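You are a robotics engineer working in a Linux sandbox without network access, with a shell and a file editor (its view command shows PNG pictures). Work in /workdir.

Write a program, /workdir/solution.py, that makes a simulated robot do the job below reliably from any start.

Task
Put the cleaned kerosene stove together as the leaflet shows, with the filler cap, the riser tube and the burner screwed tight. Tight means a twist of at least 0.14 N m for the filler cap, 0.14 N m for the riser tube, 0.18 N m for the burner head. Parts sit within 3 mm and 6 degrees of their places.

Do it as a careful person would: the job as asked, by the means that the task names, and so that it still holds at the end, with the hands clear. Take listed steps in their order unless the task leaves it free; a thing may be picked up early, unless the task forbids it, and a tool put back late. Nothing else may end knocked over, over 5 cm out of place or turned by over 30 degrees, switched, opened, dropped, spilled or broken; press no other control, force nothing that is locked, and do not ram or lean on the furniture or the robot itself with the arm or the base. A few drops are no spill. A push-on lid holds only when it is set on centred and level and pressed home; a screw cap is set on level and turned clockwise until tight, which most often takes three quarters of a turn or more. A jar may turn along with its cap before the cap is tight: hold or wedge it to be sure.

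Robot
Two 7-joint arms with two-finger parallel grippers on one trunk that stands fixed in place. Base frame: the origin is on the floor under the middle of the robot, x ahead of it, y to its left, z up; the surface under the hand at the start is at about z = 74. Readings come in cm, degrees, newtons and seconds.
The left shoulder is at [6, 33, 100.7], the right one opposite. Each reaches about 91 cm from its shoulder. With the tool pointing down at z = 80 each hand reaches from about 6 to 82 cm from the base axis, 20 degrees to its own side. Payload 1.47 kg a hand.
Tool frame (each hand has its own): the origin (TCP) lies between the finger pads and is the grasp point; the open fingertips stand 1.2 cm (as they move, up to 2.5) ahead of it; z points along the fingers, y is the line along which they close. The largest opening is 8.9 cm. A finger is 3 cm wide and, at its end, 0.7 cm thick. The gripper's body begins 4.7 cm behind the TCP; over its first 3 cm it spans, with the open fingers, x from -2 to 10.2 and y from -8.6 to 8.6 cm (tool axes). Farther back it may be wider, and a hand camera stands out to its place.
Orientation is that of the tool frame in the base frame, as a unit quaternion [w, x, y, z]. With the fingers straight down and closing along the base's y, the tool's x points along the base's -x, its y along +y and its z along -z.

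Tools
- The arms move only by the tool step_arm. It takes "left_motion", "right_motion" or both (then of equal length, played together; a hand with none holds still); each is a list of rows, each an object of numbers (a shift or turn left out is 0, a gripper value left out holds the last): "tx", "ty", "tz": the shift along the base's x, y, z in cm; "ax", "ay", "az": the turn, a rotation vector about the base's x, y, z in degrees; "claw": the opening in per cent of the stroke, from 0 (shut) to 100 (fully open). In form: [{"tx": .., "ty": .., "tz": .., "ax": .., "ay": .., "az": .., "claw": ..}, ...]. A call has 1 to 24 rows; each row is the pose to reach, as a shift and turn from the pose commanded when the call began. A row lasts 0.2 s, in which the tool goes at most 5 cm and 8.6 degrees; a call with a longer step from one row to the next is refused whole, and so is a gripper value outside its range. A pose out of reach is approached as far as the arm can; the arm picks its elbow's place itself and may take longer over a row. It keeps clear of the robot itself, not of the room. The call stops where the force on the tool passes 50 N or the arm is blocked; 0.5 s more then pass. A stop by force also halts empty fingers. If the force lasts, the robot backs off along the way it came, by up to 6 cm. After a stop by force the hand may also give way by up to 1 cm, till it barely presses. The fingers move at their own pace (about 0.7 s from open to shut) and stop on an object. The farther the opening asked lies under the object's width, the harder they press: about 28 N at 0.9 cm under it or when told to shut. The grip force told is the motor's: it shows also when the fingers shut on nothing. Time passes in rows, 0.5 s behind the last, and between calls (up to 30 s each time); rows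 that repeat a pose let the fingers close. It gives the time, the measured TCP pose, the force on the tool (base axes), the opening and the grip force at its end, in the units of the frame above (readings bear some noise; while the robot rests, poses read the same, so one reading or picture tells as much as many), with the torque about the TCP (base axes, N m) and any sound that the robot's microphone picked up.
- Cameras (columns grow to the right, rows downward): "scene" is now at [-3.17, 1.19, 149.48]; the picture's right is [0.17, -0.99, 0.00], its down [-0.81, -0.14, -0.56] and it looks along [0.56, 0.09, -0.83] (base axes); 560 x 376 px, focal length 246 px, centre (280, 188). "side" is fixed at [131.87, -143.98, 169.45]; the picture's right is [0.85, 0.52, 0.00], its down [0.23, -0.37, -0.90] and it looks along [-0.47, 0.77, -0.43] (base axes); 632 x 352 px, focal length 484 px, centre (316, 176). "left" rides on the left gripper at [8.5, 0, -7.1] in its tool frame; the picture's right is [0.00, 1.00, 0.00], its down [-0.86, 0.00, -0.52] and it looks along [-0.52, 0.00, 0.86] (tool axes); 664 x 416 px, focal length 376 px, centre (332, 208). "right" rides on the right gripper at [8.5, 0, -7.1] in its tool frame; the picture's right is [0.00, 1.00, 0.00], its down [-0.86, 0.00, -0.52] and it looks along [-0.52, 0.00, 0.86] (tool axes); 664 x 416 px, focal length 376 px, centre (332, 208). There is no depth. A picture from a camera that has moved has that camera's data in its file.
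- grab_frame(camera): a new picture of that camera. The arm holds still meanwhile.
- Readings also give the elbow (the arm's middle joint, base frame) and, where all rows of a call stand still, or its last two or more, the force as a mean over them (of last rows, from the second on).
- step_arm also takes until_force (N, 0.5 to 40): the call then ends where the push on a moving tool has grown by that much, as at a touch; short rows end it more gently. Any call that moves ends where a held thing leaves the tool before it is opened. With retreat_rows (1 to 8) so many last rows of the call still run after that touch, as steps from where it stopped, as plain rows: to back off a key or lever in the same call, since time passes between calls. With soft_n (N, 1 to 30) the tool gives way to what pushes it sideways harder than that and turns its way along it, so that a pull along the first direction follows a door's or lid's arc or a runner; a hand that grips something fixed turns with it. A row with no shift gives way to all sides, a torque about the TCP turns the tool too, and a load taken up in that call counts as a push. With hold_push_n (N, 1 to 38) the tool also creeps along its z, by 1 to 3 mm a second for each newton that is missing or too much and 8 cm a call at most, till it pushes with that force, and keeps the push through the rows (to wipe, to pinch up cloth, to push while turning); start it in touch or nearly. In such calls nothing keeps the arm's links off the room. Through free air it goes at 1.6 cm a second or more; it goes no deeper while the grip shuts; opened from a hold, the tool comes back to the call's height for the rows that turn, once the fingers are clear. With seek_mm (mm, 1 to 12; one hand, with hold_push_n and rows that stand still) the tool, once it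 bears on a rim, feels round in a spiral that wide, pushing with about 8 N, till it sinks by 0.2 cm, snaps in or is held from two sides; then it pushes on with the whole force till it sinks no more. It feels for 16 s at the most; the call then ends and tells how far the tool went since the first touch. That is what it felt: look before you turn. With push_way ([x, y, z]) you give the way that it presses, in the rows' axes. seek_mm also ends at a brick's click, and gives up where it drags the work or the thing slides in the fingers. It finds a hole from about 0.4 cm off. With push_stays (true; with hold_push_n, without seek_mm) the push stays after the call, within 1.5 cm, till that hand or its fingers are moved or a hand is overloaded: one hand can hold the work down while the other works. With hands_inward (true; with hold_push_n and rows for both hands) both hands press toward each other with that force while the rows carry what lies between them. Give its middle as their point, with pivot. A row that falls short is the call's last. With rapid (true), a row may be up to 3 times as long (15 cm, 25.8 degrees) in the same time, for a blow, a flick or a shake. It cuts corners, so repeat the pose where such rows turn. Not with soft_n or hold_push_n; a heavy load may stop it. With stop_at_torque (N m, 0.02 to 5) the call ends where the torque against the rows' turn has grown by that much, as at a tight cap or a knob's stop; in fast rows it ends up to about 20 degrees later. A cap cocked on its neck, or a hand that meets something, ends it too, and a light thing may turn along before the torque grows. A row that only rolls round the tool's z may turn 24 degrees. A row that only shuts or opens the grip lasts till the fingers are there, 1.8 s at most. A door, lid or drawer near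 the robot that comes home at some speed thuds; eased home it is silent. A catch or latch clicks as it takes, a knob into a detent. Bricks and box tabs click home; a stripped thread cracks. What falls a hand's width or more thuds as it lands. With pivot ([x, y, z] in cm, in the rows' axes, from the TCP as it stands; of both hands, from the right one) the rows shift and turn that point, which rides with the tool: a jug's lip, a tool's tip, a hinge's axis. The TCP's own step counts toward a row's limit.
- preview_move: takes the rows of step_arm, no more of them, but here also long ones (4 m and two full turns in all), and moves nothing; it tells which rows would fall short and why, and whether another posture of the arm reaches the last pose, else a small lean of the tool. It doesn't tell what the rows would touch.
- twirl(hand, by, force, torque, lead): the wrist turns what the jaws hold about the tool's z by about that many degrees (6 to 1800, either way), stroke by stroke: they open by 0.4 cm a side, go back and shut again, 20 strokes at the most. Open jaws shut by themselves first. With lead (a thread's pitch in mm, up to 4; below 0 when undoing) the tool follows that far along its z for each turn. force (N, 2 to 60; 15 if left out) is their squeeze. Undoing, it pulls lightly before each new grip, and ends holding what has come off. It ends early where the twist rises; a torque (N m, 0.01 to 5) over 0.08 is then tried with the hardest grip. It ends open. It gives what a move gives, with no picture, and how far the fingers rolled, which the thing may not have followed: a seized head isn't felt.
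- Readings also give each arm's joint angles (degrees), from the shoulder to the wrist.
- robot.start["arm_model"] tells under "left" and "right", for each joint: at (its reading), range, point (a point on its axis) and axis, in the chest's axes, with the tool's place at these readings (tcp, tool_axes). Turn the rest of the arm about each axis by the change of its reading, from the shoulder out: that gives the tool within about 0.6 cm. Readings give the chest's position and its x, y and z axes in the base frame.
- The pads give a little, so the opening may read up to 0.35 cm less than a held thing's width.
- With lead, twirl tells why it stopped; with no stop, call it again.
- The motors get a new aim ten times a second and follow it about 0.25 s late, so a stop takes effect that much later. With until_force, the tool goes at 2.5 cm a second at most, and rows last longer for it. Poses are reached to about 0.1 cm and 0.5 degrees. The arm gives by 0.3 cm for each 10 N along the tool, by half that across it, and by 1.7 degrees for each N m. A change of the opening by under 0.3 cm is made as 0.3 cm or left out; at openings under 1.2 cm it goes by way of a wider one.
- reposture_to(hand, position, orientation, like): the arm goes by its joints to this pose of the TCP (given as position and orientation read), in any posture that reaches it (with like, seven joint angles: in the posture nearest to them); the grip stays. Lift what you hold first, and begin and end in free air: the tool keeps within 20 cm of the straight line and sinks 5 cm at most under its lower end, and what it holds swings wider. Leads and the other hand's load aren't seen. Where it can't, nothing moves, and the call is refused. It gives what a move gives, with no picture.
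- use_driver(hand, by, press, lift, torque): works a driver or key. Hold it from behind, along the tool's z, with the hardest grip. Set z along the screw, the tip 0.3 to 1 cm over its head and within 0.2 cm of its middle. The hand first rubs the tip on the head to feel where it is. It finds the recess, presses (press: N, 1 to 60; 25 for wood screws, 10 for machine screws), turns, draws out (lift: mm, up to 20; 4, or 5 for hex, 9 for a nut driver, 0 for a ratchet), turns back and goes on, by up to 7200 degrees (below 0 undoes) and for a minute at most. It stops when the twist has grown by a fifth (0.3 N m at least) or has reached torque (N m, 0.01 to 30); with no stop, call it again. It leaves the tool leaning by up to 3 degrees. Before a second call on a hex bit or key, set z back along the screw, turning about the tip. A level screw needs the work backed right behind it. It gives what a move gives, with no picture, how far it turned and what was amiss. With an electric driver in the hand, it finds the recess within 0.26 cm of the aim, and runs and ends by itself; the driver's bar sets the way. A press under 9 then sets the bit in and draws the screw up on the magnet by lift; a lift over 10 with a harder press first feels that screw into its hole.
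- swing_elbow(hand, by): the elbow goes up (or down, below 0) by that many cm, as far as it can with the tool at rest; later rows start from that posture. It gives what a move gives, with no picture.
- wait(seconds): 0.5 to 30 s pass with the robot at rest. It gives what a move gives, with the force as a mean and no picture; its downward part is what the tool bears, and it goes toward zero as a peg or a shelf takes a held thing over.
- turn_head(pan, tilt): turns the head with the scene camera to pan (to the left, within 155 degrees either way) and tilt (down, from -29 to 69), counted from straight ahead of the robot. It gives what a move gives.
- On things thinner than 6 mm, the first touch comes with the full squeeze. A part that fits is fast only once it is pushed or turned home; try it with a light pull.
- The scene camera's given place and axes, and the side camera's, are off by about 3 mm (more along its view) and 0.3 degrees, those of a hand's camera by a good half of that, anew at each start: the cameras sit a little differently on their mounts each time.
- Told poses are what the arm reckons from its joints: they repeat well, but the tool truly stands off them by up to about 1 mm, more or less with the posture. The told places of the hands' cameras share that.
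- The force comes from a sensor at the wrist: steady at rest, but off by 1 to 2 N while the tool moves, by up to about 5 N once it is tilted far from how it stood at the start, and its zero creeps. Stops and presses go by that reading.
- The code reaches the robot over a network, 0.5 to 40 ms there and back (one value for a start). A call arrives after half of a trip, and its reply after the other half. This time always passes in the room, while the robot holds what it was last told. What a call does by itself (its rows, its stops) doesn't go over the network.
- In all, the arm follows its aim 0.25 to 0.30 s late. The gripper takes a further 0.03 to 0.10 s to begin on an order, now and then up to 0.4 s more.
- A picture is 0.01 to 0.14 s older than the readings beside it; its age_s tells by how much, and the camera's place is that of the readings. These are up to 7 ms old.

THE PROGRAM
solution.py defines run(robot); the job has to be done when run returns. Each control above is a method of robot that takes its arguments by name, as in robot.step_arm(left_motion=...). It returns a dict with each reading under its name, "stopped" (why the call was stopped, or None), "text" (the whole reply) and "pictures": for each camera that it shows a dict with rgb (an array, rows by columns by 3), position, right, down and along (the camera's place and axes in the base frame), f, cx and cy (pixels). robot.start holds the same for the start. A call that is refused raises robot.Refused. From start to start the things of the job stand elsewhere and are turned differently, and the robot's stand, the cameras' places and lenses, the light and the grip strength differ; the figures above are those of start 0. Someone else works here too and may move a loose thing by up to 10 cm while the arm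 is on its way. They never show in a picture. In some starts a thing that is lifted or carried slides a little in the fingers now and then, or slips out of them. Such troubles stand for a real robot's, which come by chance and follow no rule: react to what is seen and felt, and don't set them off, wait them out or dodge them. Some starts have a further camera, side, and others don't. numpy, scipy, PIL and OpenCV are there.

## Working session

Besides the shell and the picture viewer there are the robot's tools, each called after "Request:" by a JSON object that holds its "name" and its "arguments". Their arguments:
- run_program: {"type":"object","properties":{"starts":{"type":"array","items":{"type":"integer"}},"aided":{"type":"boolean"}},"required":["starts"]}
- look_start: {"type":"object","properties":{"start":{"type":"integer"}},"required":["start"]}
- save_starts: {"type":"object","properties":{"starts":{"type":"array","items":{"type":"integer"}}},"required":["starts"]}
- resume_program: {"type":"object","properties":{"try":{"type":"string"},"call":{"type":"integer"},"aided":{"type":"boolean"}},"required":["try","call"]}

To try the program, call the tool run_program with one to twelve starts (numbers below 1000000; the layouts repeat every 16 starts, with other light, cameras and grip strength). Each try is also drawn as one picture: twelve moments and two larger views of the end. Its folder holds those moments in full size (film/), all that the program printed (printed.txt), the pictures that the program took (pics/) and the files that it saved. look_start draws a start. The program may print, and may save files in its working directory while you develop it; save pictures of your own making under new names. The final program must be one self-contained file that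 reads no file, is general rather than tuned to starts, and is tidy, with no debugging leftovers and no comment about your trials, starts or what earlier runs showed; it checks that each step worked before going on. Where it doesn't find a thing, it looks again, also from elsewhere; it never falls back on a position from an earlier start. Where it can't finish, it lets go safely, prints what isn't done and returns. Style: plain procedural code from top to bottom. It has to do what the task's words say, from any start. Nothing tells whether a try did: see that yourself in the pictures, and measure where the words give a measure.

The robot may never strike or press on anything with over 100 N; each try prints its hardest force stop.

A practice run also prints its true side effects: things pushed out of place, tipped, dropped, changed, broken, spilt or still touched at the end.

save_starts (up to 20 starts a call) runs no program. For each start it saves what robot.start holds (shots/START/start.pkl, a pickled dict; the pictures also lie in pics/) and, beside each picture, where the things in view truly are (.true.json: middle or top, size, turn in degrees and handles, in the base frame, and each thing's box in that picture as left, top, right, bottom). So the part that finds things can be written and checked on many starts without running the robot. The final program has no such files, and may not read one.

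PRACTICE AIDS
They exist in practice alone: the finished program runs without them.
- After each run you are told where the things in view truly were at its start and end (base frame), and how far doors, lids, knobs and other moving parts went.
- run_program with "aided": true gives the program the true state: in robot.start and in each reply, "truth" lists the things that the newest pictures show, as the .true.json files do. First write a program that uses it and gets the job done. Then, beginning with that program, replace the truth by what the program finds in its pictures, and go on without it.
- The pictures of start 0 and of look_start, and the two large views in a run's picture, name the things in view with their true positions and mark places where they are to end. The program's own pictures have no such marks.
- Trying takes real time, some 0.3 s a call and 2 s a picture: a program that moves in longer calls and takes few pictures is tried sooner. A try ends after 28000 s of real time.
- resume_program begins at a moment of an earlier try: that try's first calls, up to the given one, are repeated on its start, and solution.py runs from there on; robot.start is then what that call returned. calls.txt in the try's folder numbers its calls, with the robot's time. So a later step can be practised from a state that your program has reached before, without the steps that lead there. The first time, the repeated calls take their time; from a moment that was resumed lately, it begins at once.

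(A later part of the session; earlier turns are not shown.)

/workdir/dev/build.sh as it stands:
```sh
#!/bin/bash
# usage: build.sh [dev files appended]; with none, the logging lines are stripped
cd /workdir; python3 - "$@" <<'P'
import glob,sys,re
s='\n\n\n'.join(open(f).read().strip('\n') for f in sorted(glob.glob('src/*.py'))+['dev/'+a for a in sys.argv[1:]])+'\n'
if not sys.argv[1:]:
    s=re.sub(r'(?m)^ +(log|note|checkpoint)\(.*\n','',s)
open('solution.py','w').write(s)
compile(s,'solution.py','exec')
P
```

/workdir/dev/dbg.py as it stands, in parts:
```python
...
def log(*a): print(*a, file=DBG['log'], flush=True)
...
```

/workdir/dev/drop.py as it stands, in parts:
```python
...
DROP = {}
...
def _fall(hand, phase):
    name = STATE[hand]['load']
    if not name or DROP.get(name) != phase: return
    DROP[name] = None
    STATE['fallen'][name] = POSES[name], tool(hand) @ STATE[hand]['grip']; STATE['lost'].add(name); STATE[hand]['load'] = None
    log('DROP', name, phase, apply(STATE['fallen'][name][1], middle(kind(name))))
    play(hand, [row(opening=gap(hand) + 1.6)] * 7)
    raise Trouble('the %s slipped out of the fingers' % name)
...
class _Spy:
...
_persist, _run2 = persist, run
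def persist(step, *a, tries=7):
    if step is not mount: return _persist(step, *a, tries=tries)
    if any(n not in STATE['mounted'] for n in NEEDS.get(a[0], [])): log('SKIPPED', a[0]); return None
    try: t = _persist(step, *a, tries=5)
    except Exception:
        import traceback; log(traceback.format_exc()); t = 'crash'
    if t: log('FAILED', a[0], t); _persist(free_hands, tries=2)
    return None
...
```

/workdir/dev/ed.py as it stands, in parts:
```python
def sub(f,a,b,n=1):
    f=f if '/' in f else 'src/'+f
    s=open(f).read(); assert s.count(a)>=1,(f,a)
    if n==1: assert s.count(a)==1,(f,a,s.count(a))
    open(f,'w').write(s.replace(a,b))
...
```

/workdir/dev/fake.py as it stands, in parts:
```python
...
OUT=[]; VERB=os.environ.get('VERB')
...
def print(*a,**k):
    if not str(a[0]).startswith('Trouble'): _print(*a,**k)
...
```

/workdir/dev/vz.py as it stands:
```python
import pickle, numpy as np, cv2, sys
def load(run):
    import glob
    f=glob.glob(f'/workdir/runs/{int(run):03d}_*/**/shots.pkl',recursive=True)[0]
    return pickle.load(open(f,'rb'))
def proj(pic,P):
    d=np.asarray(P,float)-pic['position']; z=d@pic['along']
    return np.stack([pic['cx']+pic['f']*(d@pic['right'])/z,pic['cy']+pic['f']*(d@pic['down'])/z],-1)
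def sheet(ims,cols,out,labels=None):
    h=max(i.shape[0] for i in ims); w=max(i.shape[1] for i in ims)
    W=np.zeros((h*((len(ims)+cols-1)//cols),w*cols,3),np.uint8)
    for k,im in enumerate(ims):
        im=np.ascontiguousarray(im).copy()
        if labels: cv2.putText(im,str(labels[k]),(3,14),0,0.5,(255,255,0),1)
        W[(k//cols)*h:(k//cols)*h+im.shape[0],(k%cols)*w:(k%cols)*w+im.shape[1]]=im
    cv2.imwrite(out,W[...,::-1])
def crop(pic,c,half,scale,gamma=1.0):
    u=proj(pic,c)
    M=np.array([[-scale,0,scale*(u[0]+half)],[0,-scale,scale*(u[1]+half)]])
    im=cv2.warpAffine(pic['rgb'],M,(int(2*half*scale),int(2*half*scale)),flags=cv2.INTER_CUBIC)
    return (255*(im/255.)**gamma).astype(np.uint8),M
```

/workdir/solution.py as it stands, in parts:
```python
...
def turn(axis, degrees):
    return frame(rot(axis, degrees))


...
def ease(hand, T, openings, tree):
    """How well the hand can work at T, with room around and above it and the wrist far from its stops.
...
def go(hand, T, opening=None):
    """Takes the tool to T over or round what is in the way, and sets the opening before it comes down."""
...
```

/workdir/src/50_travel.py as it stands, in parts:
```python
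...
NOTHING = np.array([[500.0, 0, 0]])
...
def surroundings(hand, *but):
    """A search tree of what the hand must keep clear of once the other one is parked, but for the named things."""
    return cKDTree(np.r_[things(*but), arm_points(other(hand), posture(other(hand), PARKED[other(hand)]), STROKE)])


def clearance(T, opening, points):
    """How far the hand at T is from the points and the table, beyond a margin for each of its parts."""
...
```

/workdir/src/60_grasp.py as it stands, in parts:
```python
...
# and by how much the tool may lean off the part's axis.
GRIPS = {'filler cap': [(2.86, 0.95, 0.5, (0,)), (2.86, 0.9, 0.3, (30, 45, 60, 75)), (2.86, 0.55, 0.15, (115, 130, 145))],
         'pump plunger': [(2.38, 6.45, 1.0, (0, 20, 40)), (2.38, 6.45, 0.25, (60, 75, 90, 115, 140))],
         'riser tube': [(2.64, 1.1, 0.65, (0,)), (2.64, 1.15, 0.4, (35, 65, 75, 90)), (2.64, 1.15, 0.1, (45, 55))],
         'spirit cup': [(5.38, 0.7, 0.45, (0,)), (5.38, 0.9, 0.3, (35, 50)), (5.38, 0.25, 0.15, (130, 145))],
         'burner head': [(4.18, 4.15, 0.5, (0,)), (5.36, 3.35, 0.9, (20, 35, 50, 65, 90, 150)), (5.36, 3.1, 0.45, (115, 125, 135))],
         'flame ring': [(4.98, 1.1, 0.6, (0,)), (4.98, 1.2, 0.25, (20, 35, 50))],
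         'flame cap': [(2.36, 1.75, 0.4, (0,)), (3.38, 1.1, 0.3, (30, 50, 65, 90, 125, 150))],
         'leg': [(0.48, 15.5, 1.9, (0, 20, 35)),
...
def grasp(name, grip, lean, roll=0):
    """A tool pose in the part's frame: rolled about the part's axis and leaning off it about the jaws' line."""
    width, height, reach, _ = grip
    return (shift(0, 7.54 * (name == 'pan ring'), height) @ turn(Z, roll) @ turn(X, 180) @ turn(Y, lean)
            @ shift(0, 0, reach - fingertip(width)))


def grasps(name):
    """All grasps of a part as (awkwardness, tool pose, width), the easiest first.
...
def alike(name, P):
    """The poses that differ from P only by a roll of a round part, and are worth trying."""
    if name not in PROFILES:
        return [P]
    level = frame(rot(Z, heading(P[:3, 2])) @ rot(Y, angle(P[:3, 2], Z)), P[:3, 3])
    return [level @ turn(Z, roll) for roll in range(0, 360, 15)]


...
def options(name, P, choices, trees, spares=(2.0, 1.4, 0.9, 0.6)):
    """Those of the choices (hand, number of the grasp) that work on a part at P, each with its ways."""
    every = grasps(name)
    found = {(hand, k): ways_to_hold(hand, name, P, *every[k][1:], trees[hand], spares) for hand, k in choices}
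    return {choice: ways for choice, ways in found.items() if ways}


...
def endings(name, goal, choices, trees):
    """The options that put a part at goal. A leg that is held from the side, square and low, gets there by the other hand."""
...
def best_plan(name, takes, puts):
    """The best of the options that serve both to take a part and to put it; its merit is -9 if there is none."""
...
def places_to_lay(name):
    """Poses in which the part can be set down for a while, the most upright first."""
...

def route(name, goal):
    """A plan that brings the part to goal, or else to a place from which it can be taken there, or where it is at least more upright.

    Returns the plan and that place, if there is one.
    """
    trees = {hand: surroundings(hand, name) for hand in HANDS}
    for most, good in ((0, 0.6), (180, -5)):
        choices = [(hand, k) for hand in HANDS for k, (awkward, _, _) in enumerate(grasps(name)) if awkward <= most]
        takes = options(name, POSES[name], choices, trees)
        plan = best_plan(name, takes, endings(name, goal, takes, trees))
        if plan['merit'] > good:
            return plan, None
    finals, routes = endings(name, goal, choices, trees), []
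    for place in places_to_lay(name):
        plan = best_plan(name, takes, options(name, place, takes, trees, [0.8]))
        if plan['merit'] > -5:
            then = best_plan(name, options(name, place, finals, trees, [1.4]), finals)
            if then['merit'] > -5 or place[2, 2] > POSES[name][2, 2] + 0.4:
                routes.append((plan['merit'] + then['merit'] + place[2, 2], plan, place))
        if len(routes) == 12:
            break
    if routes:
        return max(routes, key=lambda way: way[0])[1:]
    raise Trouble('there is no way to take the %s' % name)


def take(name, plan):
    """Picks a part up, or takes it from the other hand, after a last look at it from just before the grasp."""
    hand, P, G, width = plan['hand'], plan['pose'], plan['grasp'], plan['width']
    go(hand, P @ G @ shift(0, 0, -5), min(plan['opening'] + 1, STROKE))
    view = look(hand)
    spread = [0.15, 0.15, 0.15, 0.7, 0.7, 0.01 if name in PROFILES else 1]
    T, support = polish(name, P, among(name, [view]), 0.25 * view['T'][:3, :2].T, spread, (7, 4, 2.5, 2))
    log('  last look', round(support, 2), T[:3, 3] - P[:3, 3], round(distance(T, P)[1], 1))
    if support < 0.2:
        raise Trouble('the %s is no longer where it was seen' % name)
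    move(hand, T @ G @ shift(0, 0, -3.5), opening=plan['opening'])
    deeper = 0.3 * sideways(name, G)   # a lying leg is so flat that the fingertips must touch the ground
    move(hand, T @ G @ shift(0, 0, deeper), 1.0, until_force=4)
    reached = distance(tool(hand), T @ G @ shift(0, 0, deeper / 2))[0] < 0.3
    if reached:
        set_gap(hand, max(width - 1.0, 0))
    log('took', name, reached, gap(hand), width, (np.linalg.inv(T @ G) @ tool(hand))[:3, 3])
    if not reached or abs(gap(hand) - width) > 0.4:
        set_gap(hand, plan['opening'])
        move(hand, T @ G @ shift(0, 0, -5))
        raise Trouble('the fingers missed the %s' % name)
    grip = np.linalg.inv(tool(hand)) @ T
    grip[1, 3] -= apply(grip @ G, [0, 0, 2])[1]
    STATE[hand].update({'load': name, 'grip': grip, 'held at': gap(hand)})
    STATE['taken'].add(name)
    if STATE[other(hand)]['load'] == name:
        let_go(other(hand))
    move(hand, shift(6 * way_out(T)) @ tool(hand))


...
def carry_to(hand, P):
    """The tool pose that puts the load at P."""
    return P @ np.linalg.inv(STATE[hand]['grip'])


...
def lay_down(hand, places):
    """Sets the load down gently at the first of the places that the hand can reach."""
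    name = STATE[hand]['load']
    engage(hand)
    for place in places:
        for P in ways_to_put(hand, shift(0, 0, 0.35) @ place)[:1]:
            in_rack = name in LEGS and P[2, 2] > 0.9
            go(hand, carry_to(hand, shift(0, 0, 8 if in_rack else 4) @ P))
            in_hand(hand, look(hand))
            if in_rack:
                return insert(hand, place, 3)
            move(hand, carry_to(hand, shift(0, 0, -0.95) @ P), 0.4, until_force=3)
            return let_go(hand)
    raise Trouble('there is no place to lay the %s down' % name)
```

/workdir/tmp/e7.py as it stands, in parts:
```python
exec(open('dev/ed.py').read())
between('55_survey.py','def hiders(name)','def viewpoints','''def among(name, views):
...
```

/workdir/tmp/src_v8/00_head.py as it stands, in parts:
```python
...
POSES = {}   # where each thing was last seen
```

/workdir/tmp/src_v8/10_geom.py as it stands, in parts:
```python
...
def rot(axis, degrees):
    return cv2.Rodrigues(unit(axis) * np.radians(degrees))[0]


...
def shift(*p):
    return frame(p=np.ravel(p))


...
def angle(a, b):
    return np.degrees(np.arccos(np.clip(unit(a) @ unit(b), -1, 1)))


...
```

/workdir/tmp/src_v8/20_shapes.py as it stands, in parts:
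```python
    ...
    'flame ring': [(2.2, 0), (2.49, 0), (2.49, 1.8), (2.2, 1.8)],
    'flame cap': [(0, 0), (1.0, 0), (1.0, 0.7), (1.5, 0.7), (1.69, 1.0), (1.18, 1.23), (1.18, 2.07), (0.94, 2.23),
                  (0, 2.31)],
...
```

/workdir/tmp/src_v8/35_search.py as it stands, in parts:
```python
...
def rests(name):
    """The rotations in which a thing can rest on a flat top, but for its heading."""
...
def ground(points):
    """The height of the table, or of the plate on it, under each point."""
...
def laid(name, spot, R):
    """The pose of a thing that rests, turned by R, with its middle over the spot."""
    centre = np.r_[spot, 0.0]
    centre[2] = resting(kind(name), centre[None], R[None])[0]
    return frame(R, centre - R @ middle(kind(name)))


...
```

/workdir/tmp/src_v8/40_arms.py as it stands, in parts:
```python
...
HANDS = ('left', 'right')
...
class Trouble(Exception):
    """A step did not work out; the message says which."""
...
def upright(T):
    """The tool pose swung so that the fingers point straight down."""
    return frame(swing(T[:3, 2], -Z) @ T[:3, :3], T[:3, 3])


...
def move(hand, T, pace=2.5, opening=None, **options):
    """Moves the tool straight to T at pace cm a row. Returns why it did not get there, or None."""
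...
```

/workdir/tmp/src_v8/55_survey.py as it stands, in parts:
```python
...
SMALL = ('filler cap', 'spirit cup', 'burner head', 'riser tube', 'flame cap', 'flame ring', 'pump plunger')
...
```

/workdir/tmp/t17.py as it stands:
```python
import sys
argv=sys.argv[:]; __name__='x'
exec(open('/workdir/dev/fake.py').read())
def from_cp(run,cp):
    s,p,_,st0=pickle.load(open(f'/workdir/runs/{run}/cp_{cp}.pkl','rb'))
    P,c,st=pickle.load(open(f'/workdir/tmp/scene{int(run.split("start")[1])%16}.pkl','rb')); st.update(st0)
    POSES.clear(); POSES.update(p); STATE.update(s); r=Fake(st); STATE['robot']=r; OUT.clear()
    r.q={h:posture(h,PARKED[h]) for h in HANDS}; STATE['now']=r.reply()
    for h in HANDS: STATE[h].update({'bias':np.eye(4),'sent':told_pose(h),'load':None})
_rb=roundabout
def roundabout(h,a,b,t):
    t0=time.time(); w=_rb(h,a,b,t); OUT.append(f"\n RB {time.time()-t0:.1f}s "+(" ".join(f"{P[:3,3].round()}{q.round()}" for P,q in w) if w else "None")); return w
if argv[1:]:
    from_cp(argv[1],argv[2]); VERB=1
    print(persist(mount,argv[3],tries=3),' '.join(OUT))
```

```bash
cd /workdir && export OMP_NUM_THREADS=1 && cat > tmp/t19.py <<'E'
exec(open('/workdir/dev/data.py').read())
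name='flame cap'
up,side,inv=[laid(name,[62,-2],R) for R in rests(name)]
res=[]
for lean in (70,73,75,77,80):
  for h in (1.1,1.2,1.3,1.4,1.5):
    reach=0.27+(h-1)*np.cos(np.radians(lean))
    G=grasp(name,(3.38,h,reach,()),lean)
    c=[max(min(clearance(Q@G,w,NOTHING) for w in (3.38,4.3)) for Q in alike(name,P)) for P in (side,up)]
    print(lean,h,round(reach,2),np.round(c,2))
for name in SMALL:
    print(name,[round(angle(R[:,2],Z)) for R in rests(name)])
    for R in rests(name):
        P=laid(name,[62,-2],R)
        print('   ',round(angle(R[:,2],Z)),[ (k,a) for k,(a,G,w) in enumerate(grasps(name)) if max(min(clearance(Q@G,x,NOTHING) for x in (w,w+0.9)) for Q in alike(name,P))>0])
E
python3 tmp/t19.py
```

```text
70 1.1 0.3 [-1.12 -0.56]
70 1.2 0.34 [-1.18 -0.47]
70 1.3 0.37 [-1.25 -0.38]
70 1.4 0.41 [-1.32 -0.3 ]
70 1.5 0.44 [-1.38 -0.21]
73 1.1 0.3 [-0.44 -0.57]
73 1.2 0.33 [-0.51 -0.48]
73 1.3 0.36 [-0.57 -0.39]
73 1.4 0.39 [-0.63 -0.3 ]
73 1.5 0.42 [-0.7 -0.2]
75 1.1 0.3 [ 0.01 -0.92]
75 1.2 0.32 [-0.05 -0.82]
75 1.3 0.35 [-0.12 -0.73]
75 1.4 0.37 [-0.18 -0.64]
75 1.5 0.4 [-0.24 -0.54]
77 1.1 0.29 [ 0.2  -1.28]
77 1.2 0.31 [ 0.14 -1.19]
77 1.3 0.34 [ 0.08 -1.09]
77 1.4 0.36 [ 0.02 -1.  ]
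77 1.5 0.38 [-0.04 -0.9 ]
80 1.1 0.29 [ 0.26 -1.85]
80 1.2 0.3 [ 0.21 -1.75]
80 1.3 0.32 [ 0.15 -1.65]
80 1.4 0.34 [ 0.1  -1.56]
80 1.5 0.36 [ 0.04 -1.46]
filler cap [0, 90, 180]
    0 [(0, 0), (16, 160), (17, 160)]
    90 [(3, 45), (5, 60), (6, 60), (7, 75), (8, 75), (9, 90), (10, 115), (11, 115), (12, 130), (13, 130)]
    180 []
spirit cup [0, 90, 180]
    0 [(0, 0), (10, 160), (11, 160)]
    90 [(1, 35), (3, 50), (4, 50), (5, 90), (6, 130), (7, 130), (9, 145)]
    180 []
burner head [0, 67, 117, 180]
    0 [(0, 0), (1, 20), (2, 20), (3, 35), (4, 35), (6, 50), (8, 65), (20, 160), (21, 160)]
    67 [(0, 0), (1, 20), (3, 35), (4, 35), (5, 50), (6, 50), (7, 65), (8, 65), (9, 90), (10, 90), (11, 90), (13, 115), (15, 125), (17, 135), (20, 160), (21, 160)]
    117 [(5, 50), (7, 65), (9, 90), (10, 90), (11, 90), (12, 115), (13, 115), (14, 125), (15, 125), (16, 135), (17, 135), (18, 150), (19, 150)]
    180 [(12, 115), (14, 125), (16, 135)]
riser tube [0, 90, 99, 122]
    0 [(0, 0), (14, 160), (15, 160)]
    90 [(3, 45), (5, 55), (6, 55), (7, 65), (8, 65), (9, 75), (10, 75), (11, 90), (12, 90), (13, 90)]
    99 [(5, 55), (7, 65), (8, 65), (9, 75), (10, 75), (11, 90), (12, 90), (13, 90)]
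    122 [(5, 55), (7, 65), (9, 75), (11, 90), (12, 90)]
flame cap [0, 115, 180]
    0 [(0, 0), (14, 160), (15, 160)]
    115 [(5, 65), (7, 90), (8, 90), (9, 90), (10, 125), (11, 125), (12, 150), (13, 150)]
    180 [(12, 150), (13, 150)]
flame ring [0, 90]
    0 [(0, 0), (1, 20), (2, 20), (3, 35), (4, 35), (8, 160), (9, 160)]
    90 [(1, 20), (3, 35), (5, 50), (6, 50), (7, 90)]
pump plunger [0, 84, 88, 90, 180]
    0 [(0, 0), (1, 20), (2, 20), (3, 40), (4, 40), (5, 60), (6, 60), (8, 75), (10, 90), (16, 160), (17, 160)]
    84 [(5, 60), (6, 60), (7, 75), (8, 75), (9, 90), (10, 90), (11, 90), (12, 115), (13, 115), (16, 160)]
    88 [(5, 60), (6, 60), (7, 75), (8, 75), (9, 90), (10, 90), (11, 90), (12, 115), (13, 115)]
    90 [(5, 60), (6, 60), (7, 75), (8, 75), (9, 90), (10, 90), (11, 90), (12, 115), (13, 115)]
    180 []
```

```bash
cd /workdir && export OMP_NUM_THREADS=1 && python3 - <<'E'
exec(open('dev/ed.py').read())
f='src/60_grasp.py'
sub(f,"(2.86, 0.55, 0.15, (115, 130, 145))","(2.86, 0.45, 0.15, (115, 130, 145))")
sub(f,"(5.38, 0.25, 0.15, (130, 145))","(5.38, 0.25, 0.15, (130, 145, 153))")
sub(f,"(3.38, 1.1, 0.3, (30, 50, 65, 90, 125, 150))","(3.38, 1.1, 0.3, (30, 50, 65, 76, 90, 125, 150))")
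s=open(f).read()
a=s.index("def route(name, goal):"); b=s.index("def take(name, plan):")
s=s[:a]+'''def stopovers(name, places, takes, finals, trees):
    """Yields (merit, plan, place) for the places where the part can be laid and then be taken better, or is at least more upright."""
    for place in places:
        plan = best_plan(name, takes, options(name, place, takes, trees, [0.8]))
        if plan['merit'] > -5:
            then = best_plan(name, options(name, place, finals, trees, [1.4]), finals)
            if then['merit'] > -5 or place[2, 2] > POSES[name][2, 2] + 0.4:
                yield plan['merit'] + then['merit'] + place[2, 2], plan, place


def route(name, goal):
    """A plan that brings the part to goal, or else to a place where it is laid down and taken anew.

    Returns the plan and that place, if there is one. If the hand cannot get low enough, the place is just above the ground.
    """
    trees = {hand: surroundings(hand, name) for hand in HANDS}
    for most, good in ((0, 0.6), (180, -5)):
        choices = [(hand, k) for hand in HANDS for k, (awkward, _, _) in enumerate(grasps(name)) if awkward <= most]
        takes = options(name, POSES[name], choices, trees)
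        plan = best_plan(name, takes, endings(name, goal, takes, trees))
        if plan['merit'] > good:
            return plan, None
    finals = endings(name, goal, choices, trees)
    for above in (0, 0.35, 1.2):
        routes = list(islice(stopovers(name, [shift(0, 0, above) @ P for P in places_to_lay(name)], takes, finals, trees), 12))
        if routes:
            return max(routes, key=lambda way: way[0])[1:]
    raise Trouble('there is no way to take the %s' % name)


'''+s[b:]
s=s.replace("move(hand, carry_to(hand, shift(0, 0, -0.95) @ P), 0.4, until_force=3)","move(hand, carry_to(hand, shift(0, 0, -1.6) @ P), 0.4, until_force=3)")
open(f,'w').write(s)
E
cat > tmp/t18.py <<'E'
import sys
argv0=sys.argv[:]; sys.argv=sys.argv[:1]
exec(open('/workdir/tmp/t17.py').read())
VERB=1
for cp,name,tilt in eval(argv0[1]):
    from_cp('032_start130',cp)
    POSES[name]=laid(name,[62.6,-2.6],rot(Y,tilt))
    t0=time.time()
    print(name,tilt,persist(mount,name,tries=1),' '.join(OUT),round(time.time()-t0),flush=True)
E
(timeout 560 python3 tmp/t18.py "[('done_flame_ring','flame cap',180)]" > tmp/f1.txt 2>&1 &) ; timeout 560 python3 tmp/t18.py "[('surveyed','filler cap',180),('done_riser_tube','spirit cup',180),('done_spirit_cup','burner head',180),('done_burner_head','flame ring',90)]"; sleep 20; cat tmp/f1.txt
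```

```text
filler cap 180 None [filler  l m-0.53 w2.86 t35 L145 VIA] (q4 177 filler) [filler  r m0.05 w2.86 t30 L60] <l180> 54
spirit cup 180 None [spirit  l m-0.55 w5.38 t27 L153 VIA] [spirit  r m0.43 w5.38 t40 L50] 84
burner head 180 None [burner  r m0.12 w5.36 t45 L135 VIA] [burner  l m0.17 w5.36 t52 L65] (q4 166 burner) <r180> 54
flame ring 90 None [flame r l m0.38 w1.8 t15 L90 VIA] [flame r l m0.35 w4.98 t70 L20] (q4 175 flame ) (q4 172 flame ) 47
flame cap 180 there is no way to take the flame cap [flame c r m-0.24 w3.38 t30 L150 VIA] 
   !! there is no way to take the flame cap 246
```

```bash
cd /workdir && export OMP_NUM_THREADS=1 && cat > tmp/t20.py <<'E'
import sys
sys.argv=sys.argv[:1]
exec(open('/workdir/tmp/t17.py').read())
from_cp('032_start130','done_flame_ring')
name='flame cap'
trees={h:surroundings(h,name) for h in HANDS}
G=grasps(name)
ch=[(h,k) for h in HANDS for k in range(len(G)) if G[k][0] in (65,76)]
print(ch)
pl=places_to_lay(name)
for P in pl[:5]:
    print(P[:3,3],'upright puts',{c:round(float(w[0][0]),2) for c,w in options(name,shift(0,0,1.2)@P,ch,trees,[0.8]).items()})
for P in pl[5:45:3]:
    print(P[:3,3],P[:3,2],'takes',{c:round(float(w[0][0]),2) for c,w in options(name,P,ch,trees).items()})
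E
timeout 500 python3 tmp/t20.py
```

```text
[('left', 5), ('left', 6), ('left', 7), ('left', 8), ('right', 5), ('right', 6), ('right', 7), ('right', 8)]
[ 35.2 -23.2  74.8] upright puts {('right', 6): -0.19}
[ 35.2 -16.   74.8] upright puts {('left', 6): -0.06, ('right', 6): -0.19}
[ 32.  -29.6  74.8] upright puts {('left', 6): -0.24, ('right', 6): -0.2}
[38.4 -9.6 74.8] upright puts {('left', 6): -0.22, ('right', 6): -0.2}
[30.4 -4.8 74. ] upright puts {('left', 6): -0.06, ('right', 6): -0.2}
[ 34.15 -23.2   76.75] [ 0.91  0.   -0.42] takes {('right', 5): -0.24, ('right', 7): -0.04}
[ 35.94 -23.94  76.75] [-0.64  0.64 -0.42] takes {('left', 5): -0.03, ('left', 7): -0.16, ('left', 8): -0.33, ('right', 5): -0.21, ('right', 7): -0.02, ('right', 8): 0.18}
[ 35.2  -22.15  76.75] [-0.   -0.91 -0.42] takes {('right', 5): -0.22, ('right', 7): 0.11, ('right', 8): 0.32}
[ 34.46 -16.74  76.75] [ 0.64  0.64 -0.42] takes {('left', 7): 0.11, ('left', 8): 0.05, ('right', 7): -0.02, ('right', 8): 0.13}
[ 36.25 -16.    76.75] [-0.91  0.   -0.42] takes {('right', 5): -0.19, ('right', 7): -0.2, ('right', 8): -0.1}
[ 34.46 -15.26  76.75] [ 0.64 -0.64 -0.42] takes {('right', 5): -0.14, ('right', 7): 0.06}
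[ 32.   -30.65  76.75] [ 0.    0.91 -0.42] takes {('left', 5): -0.04, ('left', 7): -0.4, ('left', 8): -0.58, ('right', 5): -0.17, ('right', 7): 0.0, ('right', 8): 0.1}
[ 32.74 -28.86  76.75] [-0.64 -0.64 -0.42] takes {}
[37.35 -9.6  76.75] [ 0.91  0.   -0.42] takes {('left', 7): 0.05, ('right', 5): -0.18, ('right', 7): 0.04}
[ 39.14 -10.34  76.75] [-0.64  0.64 -0.42] takes {('left', 5): 0.08, ('left', 7): 0.16, ('left', 8): -0.09, ('right', 5): -0.1, ('right', 7): 0.04, ('right', 8): 0.22}
[38.4  -8.55 76.75] [-0.   -0.91 -0.42] takes {('left', 7): -0.04, ('left', 8): 0.06, ('right', 5): -0.21, ('right', 7): 0.07, ('right', 8): 0.12}
[29.66 -5.54 75.95] [ 0.64  0.64 -0.42] takes {}
[31.45 -4.8  75.95] [-0.91  0.   -0.42] takes {}
[29.66 -4.06 75.95] [ 0.64 -0.64 -0.42] takes {('left', 5): -0.31, ('left', 7): -0.21, ('right', 5): -0.23, ('right', 7): -0.09}
```

```bash
cd /workdir && export OMP_NUM_THREADS=1 && python3 - <<'E'
exec(open('dev/ed.py').read())
f='src/60_grasp.py'
sub(f,"(30, 50, 65, 76, 90, 125, 150)","(30, 50, 65, 90, 125, 150)")
sub(f,"for above in (0, 0.35, 1.2):","for above in (0, 0.35):")
sub(f,"shift(0, 0, -1.6) @ P","shift(0, 0, -1.3) @ P")
sub('src/20_shapes.py',"(1.5, 0.7), (1.69, 1.0)","(1.48, 0.7), (1.69, 1.0)")
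E
(timeout 560 python3 tmp/t18.py "[('done_flame_ring','flame cap',180)]" > tmp/f1.txt 2>&1 &) ; timeout 560 python3 tmp/t18.py "[('done_flame_ring','flame cap',115),('done_flame_ring','flame cap',55)]"; sleep 30; cat tmp/f1.txt; python3 tmp/t19.py | grep -A5 "^flame cap"
```

```text
flame cap 115 None [flame c r m-0.63 w3.38 t10 L125 VIA] [flame c r m0.19 w2.36 t55 L0] 70
flame cap 55 None [flame c r m0.45 w3.38 t10 L65 VIA] [flame c l m0.5 w2.36 t55 L0] 78
flame cap 180 None [flame c r m-0.24 w3.38 t30 L150 VIA] [flame c r m0.15 w3.38 t25 L90 VIA] [flame c l m0.44 w2.36 t55 L0] 
 RB 1.8s [ 24.  52. 112.][ -47.  -40.    0.  126.   -0.   94. -137.] [ 36.  34. 121.][-22. -54.  -5. 134.  35.  78. -15.] [ 45.  -5. 107.][-48. -57.  74. 147. -31. -44.  22.] [27.  1. 86.][-31. -79.  89. 174. -36. -67.  93.] (q4 174 flame ) 
 RB 1.3s [ 30.  -2. 104.][-31. -65.  48. 149. -88. -59. 111.] [ 49.  44. 109.][-21. -37.  10. 152. -84.  21.  89.] [ 46.  27. 113.][ 20. -31.   3. 130. -35.  65.  55.] [47.  9. 98.][ 30.   0.   0. 114.   0.  66.  90.] 88Traceback (most recent call last):
  File "/workdir/tmp/t19.py", line 3, in <module>
    up,side,inv=[laid(name,[62,-2],R) for R in rests(name)]
    ^^^^^^^^^^^
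ValueError: too many values to unpack (expected 3)
```

```bash
cd /workdir && cat > dev/tumble.py <<'E'
# ---- development only (after dbg.py, drop.py): tips small parts over and turns them upside down
TIP = {'filler cap': 1, 'spirit cup': 1, 'flame cap': 2}; INV = {'filler cap': 1, 'spirit cup': 1, 'flame cap': 1}
_take3, _route3 = take, route
def take(name, plan):
    _take3(name, plan)
    hand = plan['hand']
    if TIP.get(name) and POSES[name][2, 2] > 0.95:
        TIP[name] -= 1
        tree = surroundings(hand); ways = []
        for P in places_to_lay(name)[:5]:
            for az in range(0, 360, 30):
                for up in (4, 6):
                    Q = shift(*P[:2, 3], P[2, 3] + up) @ turn(Z, az) @ turn(Y, 80)
                    for roll in (0, 90, 180, 270):
                        T = carry_to(hand, Q @ turn(Z, roll)); e = ease(hand, T, [6], tree)
                        if e is not None: ways.append((e - up / 10, T))
        if ways:
            go(hand, max(ways, key=lambda w: w[0])[1])
            DROP[name] = 'tip'; _fall(hand, 'tip')
def route(name, goal):
    if INV.get(name) and -0.6 < POSES[name][2, 2] < 0.3:
        INV[name] -= 1; TIP[name] = 0
        trees = {hand: surroundings(hand, name) for hand in HANDS}
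        takes = options(name, POSES[name], [(h, k) for h in HANDS for k in range(len(grasps(name)))], trees)
        ways = []
        for P in places_to_lay(name)[:5]:
            place = shift(0, 0, 0.2) @ laid(name, P[:2, 3], rot(Y, 180))
            ways.append((best_plan(name, takes, options(name, place, takes, trees, [0.8])), place))
        plan, place = max(ways, key=lambda w: w[0]['merit'])
        if plan['merit'] > -5:
            log('INVERT', name); return plan, place
    return _route3(name, goal)
ORDER = ORDER[:7]
def run(robot):
    _run2(_Spy(robot))
E
dev/build.sh dbg.py drop.py tumble.py && grep -n "left\[1\]" solution.py
```

```text
2017:        elif name in LEGS and left[1] in LEGS and name not in postponed:
```

Request:
{"name": "run_program", "arguments": {"starts": [146,147,148,151], "aided": true}}

```text
start 146: the program ran to its end; ended at 1198 s after 577 calls; force stops 0; side effects: none; picture: runs/033_start146/film.png
truly, at the start (base frame, cm): stove tank middle [47.4, 9.6, 79.4], turned -101.0 degrees; spirit cup middle [33.5, -20.0, 75.4], turned -90.0 degrees; flame ring middle [46.3, -6.6, 75.5], turned -74.0 degrees; flame cap middle [40.3, -22.9, 75.9], turned 136.0 degrees; pump plunger middle [42.2, 36.2, 78.4], turned 59.0 degrees; stove leg middle [37.5, 29.7, 84.3], turned -84.0 degrees; stove leg middle [43.0, 30.3, 84.3], turned -84.0 degrees; stove leg middle [48.4, 30.8, 84.3], turned -84.0 degrees; pan ring middle [54.0, -20.0, 76.1], turned -90.0 degrees; filler cap middle [41.0, -29.0, 75.6], turned -90.0 degrees; riser tube middle [33.5, -28.5, 77.1], turned -90.0 degrees; burner head middle [37.7, -11.4, 77.2], turned 28.0 degrees; burner parts board middle [46.5, -20.0, 74.8], turned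 -90.0 degrees; leg rack middle [45.7, 32.6, 75.9], turned -84.0 degrees; stove leaflet middle [78.0, -24.0, 87.3], turned -102.0 degrees
truly, at the end (base frame, cm): stove tank middle [48.8, 9.4, 79.4], turned -93.0 degrees; spirit cup middle [48.8, 9.4, 86.4], turned -52.0 degrees; flame ring middle [48.8, 9.4, 90.5], turned 50.0 degrees; flame cap middle [48.7, 9.4, 91.4], turned 74.0 degrees; pump plunger middle [39.7, 9.9, 83.7], turned -53.0 degrees; stove leg middle [37.5, 29.8, 84.3], turned -84.0 degrees; stove leg middle [43.0, 30.3, 84.3], turned -84.0 degrees; stove leg middle [48.4, 30.9, 84.3], turned -84.0 degrees; pan ring middle [54.0, -20.0, 76.1], turned -90.0 degrees; filler cap middle [48.7, 3.5, 81.7], turned -52.0 degrees; riser tube middle [48.7, 9.4, 84.8], turned -50.0 degrees; burner head middle [48.7, 9.4, 88.6], turned 31.0 degrees
Trouble: the filler cap slipped out of the fingers.
Trouble: the filler cap did not go in.
Trouble: the tank is no longer where it was seen.
Trouble: the tank is no longer where it was seen.
Trouble: the tank is no longer where it was seen.
Trouble: the spirit cup slipped out of the fingers.
Trouble: the flame ring slipped out of the fingers.
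Trouble: the flame cap slipped out of the fingers.
The stove is put together.

start 147: the program ran to its end; ended at 1387 s after 686 calls; force stops 0; side effects: none; picture: runs/033_start147/film.png
truly, at the start (base frame, cm): stove tank middle [51.4, 10.1, 79.4], turned -176.0 degrees; spirit cup middle [37.4, -24.3, 75.4], turned -162.0 degrees; flame ring middle [48.0, -6.4, 75.5], turned -100.0 degrees; flame cap middle [43.9, -21.1, 75.9], turned -88.0 degrees; pump plunger middle [40.8, 36.2, 78.4], turned 58.0 degrees; stove leg middle [43.9, 29.8, 84.3], turned -85.0 degrees; stove leg middle [49.4, 30.3, 84.3], turned -85.0 degrees; stove leg middle [54.9, 30.8, 84.3], turned -85.0 degrees; pan ring middle [56.8, -19.7, 76.1], turned -88.0 degrees; filler cap middle [44.1, -29.1, 75.6], turned -88.0 degrees; riser tube middle [39.1, -37.0, 75.4], turned 95.0 degrees; burner head middle [39.9, -8.6, 77.2], turned 164.0 degrees; burner parts board middle [49.3, -19.9, 74.8], turned -88.0 degrees; leg rack middle [52.2, 32.6, 75.9], turned -85.0 degrees
truly, at the end (base frame, cm): stove tank middle [51.3, 10.0, 79.4], turned -178.0 degrees; spirit cup middle [51.3, 10.1, 86.4], turned -71.0 degrees; flame ring middle [51.3, 10.0, 90.5], turned -67.0 degrees; flame cap middle [51.3, 10.0, 91.4], turned -60.0 degrees; pump plunger middle [50.9, 19.0, 83.7], turned -143.0 degrees; stove leg middle [43.9, 29.8, 84.3], turned -85.0 degrees; stove leg middle [49.4, 30.3, 84.3], turned -85.0 degrees; stove leg middle [54.9, 30.8, 84.3], turned -85.0 degrees; pan ring middle [56.8, -19.7, 76.1], turned -88.0 degrees; filler cap middle [46.2, 6.8, 82.2], turned -95.0 degrees; riser tube middle [51.3, 10.0, 84.8], turned 86.0 degrees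; burner head middle [51.3, 10.0, 88.6], turned 179.0 degrees
Trouble: the filler cap slipped out of the fingers.
Trouble: the spirit cup slipped out of the fingers.
Trouble: the flame cap slipped out of the fingers.
Trouble: the flame cap slipped out of the fingers.
The stove is put together.

start 148: the program ran to its end; ended at 1441 s after 664 calls; force stops 0; side effects: none; picture: runs/033_start148/film.png
truly, at the start (base frame, cm): stove tank middle [44.4, 15.1, 79.4], turned -94.0 degrees; spirit cup middle [27.5, -13.6, 75.4], turned -91.0 degrees; flame ring middle [36.1, -6.3, 75.7], turned -91.0 degrees; flame cap middle [33.4, -13.8, 75.9], turned -84.0 degrees; pump plunger middle [41.3, 46.7, 77.6], turned 177.0 degrees; stove leg middle [34.4, 34.9, 84.3], turned -90.0 degrees; stove leg middle [39.9, 34.8, 84.3], turned -90.0 degrees; stove leg middle [45.3, 34.8, 84.3], turned -90.0 degrees; pan ring middle [48.0, -14.0, 76.1], turned -91.0 degrees; filler cap middle [34.8, -22.7, 75.6], turned -91.0 degrees; riser tube middle [27.6, -20.6, 76.1], turned -174.0 degrees; burner head middle [29.0, -2.4, 77.2], turned -15.0 degrees; leg rack middle [42.9, 36.8, 75.9], turned -90.0 degrees; burner parts board middle [40.5, -13.8, 74.8], turned -91.0 degrees; yellow school t-shirt middle [72.9, 27.0, 77.5], its own corners (two of the hem, then the upper outer ends) [[64.8, 27.5, 74.2], [72.4, 29.3, 74.1], [74.5, 17.2, 74.1], [66.8, 34.3, 74.3]], the middle of its top edge [82.1, 21.7, 74.2], 17% lying open; stove leaflet middle [72.4, -11.2, 87.3], turned -96.0 degrees
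truly, at the end (base frame, cm): stove tank middle [44.5, 14.9, 79.4], turned -94.0 degrees; spirit cup middle [44.5, 15.0, 86.4], turned -120.0 degrees; flame ring middle [44.6, 14.9, 90.5], turned -47.0 degrees; flame cap middle [44.5, 14.9, 91.4], turned -84.0 degrees; pump plunger middle [35.5, 15.6, 83.7], turned 120.0 degrees; stove leg middle [34.4, 34.9, 84.3], turned -90.0 degrees; stove leg middle [39.9, 34.8, 84.3], turned -90.0 degrees; stove leg middle [45.3, 34.8, 84.3], turned -90.0 degrees; pan ring middle [48.0, -14.0, 76.1], turned -91.0 degrees; filler cap middle [25.8, 9.5, 75.4], turned 90.0 degrees; burner head middle [44.5, 14.9, 88.6], turned -2.0 degrees; leg rack middle [42.9, 36.8, 75.9], turned -90.0 degrees
Trouble: the filler cap slipped out of the fingers.
Trouble: the filler cap did not go in.
Trouble: the filler cap did not go in.
Trouble: the filler cap did not go in.
Trouble: the filler cap did not go in.
Trouble: the spirit cup slipped out of the fingers.
Trouble: the flame cap slipped out of the fingers.
Trouble: the flame cap slipped out of the fingers.
The stove is put together.

start 151: the program ran to its end; ended at 632 s after 243 calls; force stops 0; side effects: ks filler on the floor; picture: runs/033_start151/film.png
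truly, at the start (base frame, cm): stove tank middle [58.4, 12.7, 79.4], turned 13.0 degrees; spirit cup middle [43.5, -15.0, 75.4], turned -90.0 degrees; flame ring middle [52.0, -7.5, 75.7], turned -90.0 degrees; flame cap middle [50.9, -18.4, 75.9], turned -28.0 degrees; pump plunger middle [59.7, 42.4, 78.4], turned 118.0 degrees; stove leg middle [48.2, 35.6, 84.3], turned -91.0 degrees; stove leg middle [53.7, 35.5, 84.3], turned -91.0 degrees; stove leg middle [59.2, 35.5, 84.3], turned -91.0 degrees; pan ring middle [64.0, -15.0, 76.1], turned -90.0 degrees; filler cap middle [52.1, -25.7, 75.6], turned -5.0 degrees; riser tube middle [47.0, -26.2, 76.1], turned -24.0 degrees; burner head middle [43.5, -6.5, 77.2], turned -90.0 degrees; burner parts board middle [56.5, -15.0, 74.8], turned -90.0 degrees
truly, at the end (base frame, cm): stove tank middle [58.4, 12.7, 79.4], turned 13.0 degrees; spirit cup middle [43.5, -15.0, 75.4], turned -90.0 degrees; flame ring middle [52.0, -7.5, 75.7], turned -90.0 degrees; flame cap middle [50.9, -18.4, 75.9], turned -28.0 degrees; pump plunger middle [60.5, 3.9, 83.7], turned 122.0 degrees; stove leg middle [48.2, 35.6, 84.3], turned -91.0 degrees; stove leg middle [53.7, 35.5, 84.3], turned -91.0 degrees; stove leg middle [59.2, 35.5, 84.3], turned -91.0 degrees; pan ring middle [64.0, -15.0, 76.1], turned -90.0 degrees; riser tube middle [47.3, -26.5, 76.2], turned -36.0 degrees; burner head middle [43.5, -6.5, 77.2], turned -90.0 degrees
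Trouble: the filler cap slipped out of the fingers.
Trouble: the filler cap was not found.
Trouble: the filler cap was not found.
Trouble: the filler cap was not found.
Trouble: the filler cap was not found.
Trouble: there is no way to take the riser tube.
Trouble: there is no way to take the riser tube.
Trouble: there is no way to take the riser tube.
Trouble: there is no way to take the riser tube.
Trouble: there is no way to take the riser tube.
The stove is put together.
```

```bash
cd /workdir && for s in 146 147 148 151; do echo "=== $s"; grep -vE "^[0-9]+ (step|repo|look)|guess|twist|last look" runs/033_start$s/log.txt | awk '/checkpoint surveyed/{f=1} f' | cut -c1-170 | awk '/done filler|FAILED filler/{print; exit} {print}' | head -70; done
```

```text
=== 146
== checkpoint surveyed call 26 t 44.5 03:01:42
  seen filler cap 0.82 [ 40.95 -29.03  75.59] tilt 0.1 
plan right 0.8 2.86 4.9 tilt 0 lean 0 False
took filler cap True 2.83 2.86 [0.   0.02 0.  ]
DROP filler cap tip [29.99 -1.48 80.68]
TROUBLE the filler cap slipped out of the fingers
  locate 10 [28.6 -9.9 75.7] 0.67
  locate 12 [28.6 -9.9 75.7] 0.62
LOCATED filler cap True [28.63 -9.93 75.69] 57 true [([28.8, -9.9, 75.6], 125, 0.2)]
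  seen filler cap 0.69 [28.62 -9.95 75.71] tilt 57.6 
plan left 0.6 2.86 4.9 tilt 28 lean 30 False
took filler cap True 2.81 2.86 [-0.11  0.   -0.05]
   REFUSED reposture_to it found no way there; nothing moved
      from [ 72.  10.   2. 126. -38.  49. -68.] to [ 34.   3.  -1. 139. -43.  13.  58.] [48.1  4.3 88.2] [ 0.48 -0.13 -0.87] every row is in reach
in hand 0.6 [-0.04 -0.   -0.03] [-0.08  1.78 -0.07]
in hand 0.68 [-0.04  0.    0.09] [ 0.17 -2.32  0.07]
  seen tank 0.63 [47.41  9.66 79.35] tilt 0.0 168.5
  lowered 0.75
     TEXT ["left joints allow a turn about the tool's z of: [80.0, -280.0]", 'the left tool went since the first touch: [-0.02, -0.03, -0.03]']
seek [0.1  0.   0.74]
  lowered 0.73
TROUBLE the filler cap did not go in
in hand 0.79 [0.01 0.01 0.01] [  0.01 -18.17   0.04]
in hand 0.79 [ 0.    0.   -0.01] [-0.03  0.78 -0.  ]
  seen tank 0.65 [47.4   9.67 79.35] tilt 0.0 168.5
  lowered 0.85
     TEXT ["left joints allow a turn about the tool's z of: [310.0, -40.0]", 'the left tool went since the first touch: [-0.48, 0.33, -1.44]', 'stopped in row 4 (left han
seek [-0.3   0.49 -0.59]
== checkpoint put filler cap call 114 t 296.3 03:07:19
turning 0.97 left 63 180 [37.76 11.63 84.66] [ 0.63 -0.13 -0.77] 2.14
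  seen tank 0.22 [47.4   9.67 79.35] tilt 0.0 168.5
TROUBLE the tank is no longer where it was seen
turning 0.97 left 63 180 [37.76 11.63 84.66] [ 0.63 -0.13 -0.77] 2.14
  seen tank 0.18 [47.4   9.67 79.35] tilt 0.0 168.5
TROUBLE the tank is no longer where it was seen
turning 0.97 left 63 180 [37.76 11.63 84.66] [ 0.63 -0.13 -0.77] 2.14
  seen tank 0.22 [47.4   9.67 79.35] tilt 0.0 168.5
TROUBLE the tank is no longer where it was seen
FAILED filler cap the tank is no longer where it was seen
=== 147
== checkpoint surveyed call 26 t 41.7 03:01:37
  seen filler cap 0.83 [ 44.07 -29.    75.67] tilt 0.1 
plan right 0.83 2.86 4.9 tilt 0 lean 0 False
took filler cap True 2.96 2.86 [-0.03  0.02  0.  ]
DROP filler cap tip [ 44.79 -31.21  80.93]
TROUBLE the filler cap slipped out of the fingers
  locate 10 [ 45.5 -30.1  75.7] 0.74
  locate 12 [ 45.5 -30.1  75.7] 0.73
LOCATED filler cap True [ 45.5  -30.07  75.68] 1 true [([45.5, -30.1, 75.6], 0, 0.1)]
  seen filler cap 0.67 [ 45.56 -30.03  75.6 ] tilt 0.0 
plan right 0.53 2.86 4.9 tilt 0 lean 0 False
took filler cap True 2.96 2.86 [0.02 0.02 0.03]
in hand 0.58 [ 0.01 -0.    0.  ] [-0.09 -0.25 -0.  ]
in hand 0.68 [-0.02 -0.    0.02] [0.   0.54 0.03]
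  seen tank 0.42 [51.3  10.12 79.47] tilt 0.0 93.9
  lowered -0.06
== checkpoint put filler cap call 95 t 214.5 03:05:09
turning 0.68 left 109 120 [52.06 -1.19 79.55] [-0.04  0.57 -0.82] 1.2
  seen tank 0.58 [51.44 10.17 79.51] tilt 0.0 93.7
  seen tank 0.45 [51.33 10.06 79.45] tilt 0.1 93.5
CHECK filler cap 0.64 [-0.08 -0.01  0.5 ] 0.9
tightened filler cap [0.   0.   0.   0.   0.   0.   0.   0.   0.   0.17 0.22] height 0.07
  seen tank 0.5 [51.3  10.2  79.54] tilt 0.0 93.9
CHECK filler cap 0.58 [ 0.   -0.   -0.04] 0.3
== checkpoint done filler cap call 183 t 343.6 03:09:03
=== 148
== checkpoint surveyed call 26 t 43.8 03:01:42
  seen filler cap 0.79 [ 34.89 -22.7   75.63] tilt 0.0 
plan left 0.8 2.86 4.9 tilt 0 lean 0 False
took filler cap True 2.87 2.86 [-0.01 -0.03  0.  ]
DROP filler cap tip [24.96  9.19 80.12]
TROUBLE the filler cap slipped out of the fingers
  locate 10 [26.1  5.2 75.5] 0.69
  locate 12 [26.1  5.2 75.4] 0.67
LOCATED filler cap True [26.05  5.24 75.44] 93 true [([25.8, 5.2, 75.4], 87, 0.3)]
  seen filler cap 0.55 [26.03  5.27 75.45] tilt 92.9 
INVERT filler cap
plan left -0.39 2.86 4.9 tilt 52 lean 145 True
took filler cap True 2.87 2.86 [ 0.01 -0.03  0.01]
   REFUSED reposture_to it found no way there; nothing moved
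      from [ 84.   2.   2. 150. -60.  63. 149.] to [ 71.  -2.   0. 150. -38.  56. -35.] [24.5  8.6 81.6] [ 0.41  0.41 -0.82] every row is in reach
in hand 0.54 [ 0.04 -0.01  0.  ] [ 0.1  -1.12 -0.03]
  seen filler cap 0.57 [25.58  9.55 74.8 ] tilt 180.0 
plan right -0.47 2.86 4.9 tilt 35 lean 145 True
took filler cap True 2.87 2.86 [-0.   -0.03 -0.05]
in hand 0.46 [ 0.04 -0.   -0.07] [-0.01 -4.24  0.01]
  seen filler cap 0.57 [55.67  3.28 75.42] tilt 90.0 
plan left -0.17 2.86 4.3 tilt 30 lean 60 False
took filler cap True 2.83 2.86 [0.   0.01 0.01]
in hand 0.6 [ 0.09 -0.    0.  ] [ -0.09 -28.17   0.08]
in hand 0.55 [0.   0.   0.01] [-0.02 -0.9  -0.01]
  seen tank 0.53 [44.42 15.26 79.4 ] tilt 0.0 176.2
  lowered 1.02
     TEXT ["left joints allow a turn about the tool's z of: [150.0, -270.0]", 'the left tool went since the first touch: [0.08, -0.01, -0.54]', 'stopped in row 4 (left ha
seek [-0.03  0.16  0.44]
  lowered 0.4
TROUBLE the filler cap did not go in
in hand 0.57 [-0.01 -0.   -0.13] [-0.28 -0.5   0.18]
in hand 0.67 [ 0.03 -0.   -0.04] [-0.22 -0.14  0.14]
  seen tank 0.45 [44.43 15.18 79.46] tilt 0.0 176.0
  lowered 0.49
     TEXT ["left joints allow a turn about the tool's z of: [140.0, -280.0]", 'the left tool went since the first touch: [0.12, 0.12, -0.02]']
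seek [-0.18  0.14  0.45]
  lowered 0.41
TROUBLE the filler cap did not go in
in hand 0.76 [-0.01 -0.   -0.08] [-0.21 -0.22  0.14]
  seen filler cap 0.6 [25.47  9.53 75.45] tilt 91.8 
plan right 0.14 2.86 4.9 tilt 32 lean 60 False
took filler cap True 2.8 2.86 [ 0.01 -0.04 -0.04]
   REFUSED reposture_to it found no way there; nothing moved
      from [ 75.   2.   3. 133. -44.  48. -71.] to [ 66.  19.  -3. 118. -82.  54. 129.] [45.1  9.9 90.6] [ 0.86 -0.08 -0.5 ] right hand would fall short: row 1 (row 1: jo
in hand 0.67 [ 0.01 -0.01 -0.03] [0.09 0.45 0.11]
in hand 0.74 [ 0.03  0.   -0.02] [0.04 0.6  0.08]
  seen tank 0.56 [44.37 15.05 79.32] tilt 0.0 176.2
  lowered 0.62
     TEXT ["right joints allow a turn about the tool's z of: [320.0, -260.0]", 'the right tool went since the first touch: [-0.01, 0.08, -0.03]']
seek [ 0.12 -0.03  0.6 ]
  lowered 0.6
TROUBLE the filler cap did not go in
in hand 0.69 [-0.   -0.01 -0.01] [0.04 0.04 0.03]
   REFUSED reposture_to it found no way there; nothing moved
      from [46. 23.  1. 96. -1. 62. 10.] to [ 25.  26.   0. 129. -64. -44.  26.] [46.5  7.8 90.4] [ 0.28  0.81 -0.51] every row is in reach
in hand 0.73 [ 0.02  0.   -0.02] [0.   0.59 0.01]
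  seen tank 0.51 [44.38 15.04 79.26] tilt 0.0 176.3
  lowered 0.73
     TEXT ["right joints allow a turn about the tool's z of: [330.0, -240.0]", 'the right tool went since the first touch: [-0.06, 0.07, -0.03]']
seek [0.09 0.   0.67]
  lowered 0.69
TROUBLE the filler cap did not go in
FAILED filler cap the filler cap did not go in
=== 151
== checkpoint surveyed call 26 t 44.4 03:01:43
  seen filler cap 0.78 [ 52.1  -25.67  75.6 ] tilt 0.1 
plan right 0.18 2.86 4.9 tilt 30 lean 30 False
took filler cap True 2.86 2.86 [-0.07 -0.08 -0.12]
   REFUSED reposture_to it found no way there; nothing moved
      from [ 20.  -8.   4. 135.  23.  43.  -7.] to [ 37.  22.  -1. 152. -26. -45.   4.] [39.4  4.  82.6] [ 0.38  0.67 -0.64] every row is in reach
DROP filler cap tip [40.37  5.73 78.12]
     TEXT ["right joints allow a turn about the tool's z of: [300.0, -260.0]", 'heard: thud']
TROUBLE the filler cap slipped out of the fingers
  locate 10 [ 46.5 -28.4  75.3] 0.25
  locate 12 [81.4 25.2 75.7] 0.22
  locate 14 [78.5 33.5 75.3] 0.23
LOCATED filler cap False [78.49 33.46 75.28] 95 true [([5.8, 34.0, 1.4], 87, 103.6)]
TROUBLE the filler cap was not found
  locate 10 [ 46.3 -28.6  75.4] 0.17
LOCATED filler cap False [40.37  5.73 75.54] 80 true [([5.8, 34.0, 1.4], 87, 86.5)]
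TROUBLE the filler cap was not found
  locate 10 [ 46.6 -28.4  75.3] 0.27
  locate 12 [ 46.7 -28.2  75.3] 0.22
LOCATED filler cap False [ 46.56 -28.37  75.3 ] 96 true [([5.8, 34.0, 1.4], 87, 104.9)]
TROUBLE the filler cap was not found
  locate 10 [ 46.6 -28.4  75.4] 0.26
  locate 12 [ 46.7 -28.2  75.3] 0.21
LOCATED filler cap False [ 46.55 -28.38  75.35] 97 true [([5.8, 34.0, 1.4], 87, 105.0)]
TROUBLE the filler cap was not found
FAILED filler cap the filler cap was not found
```

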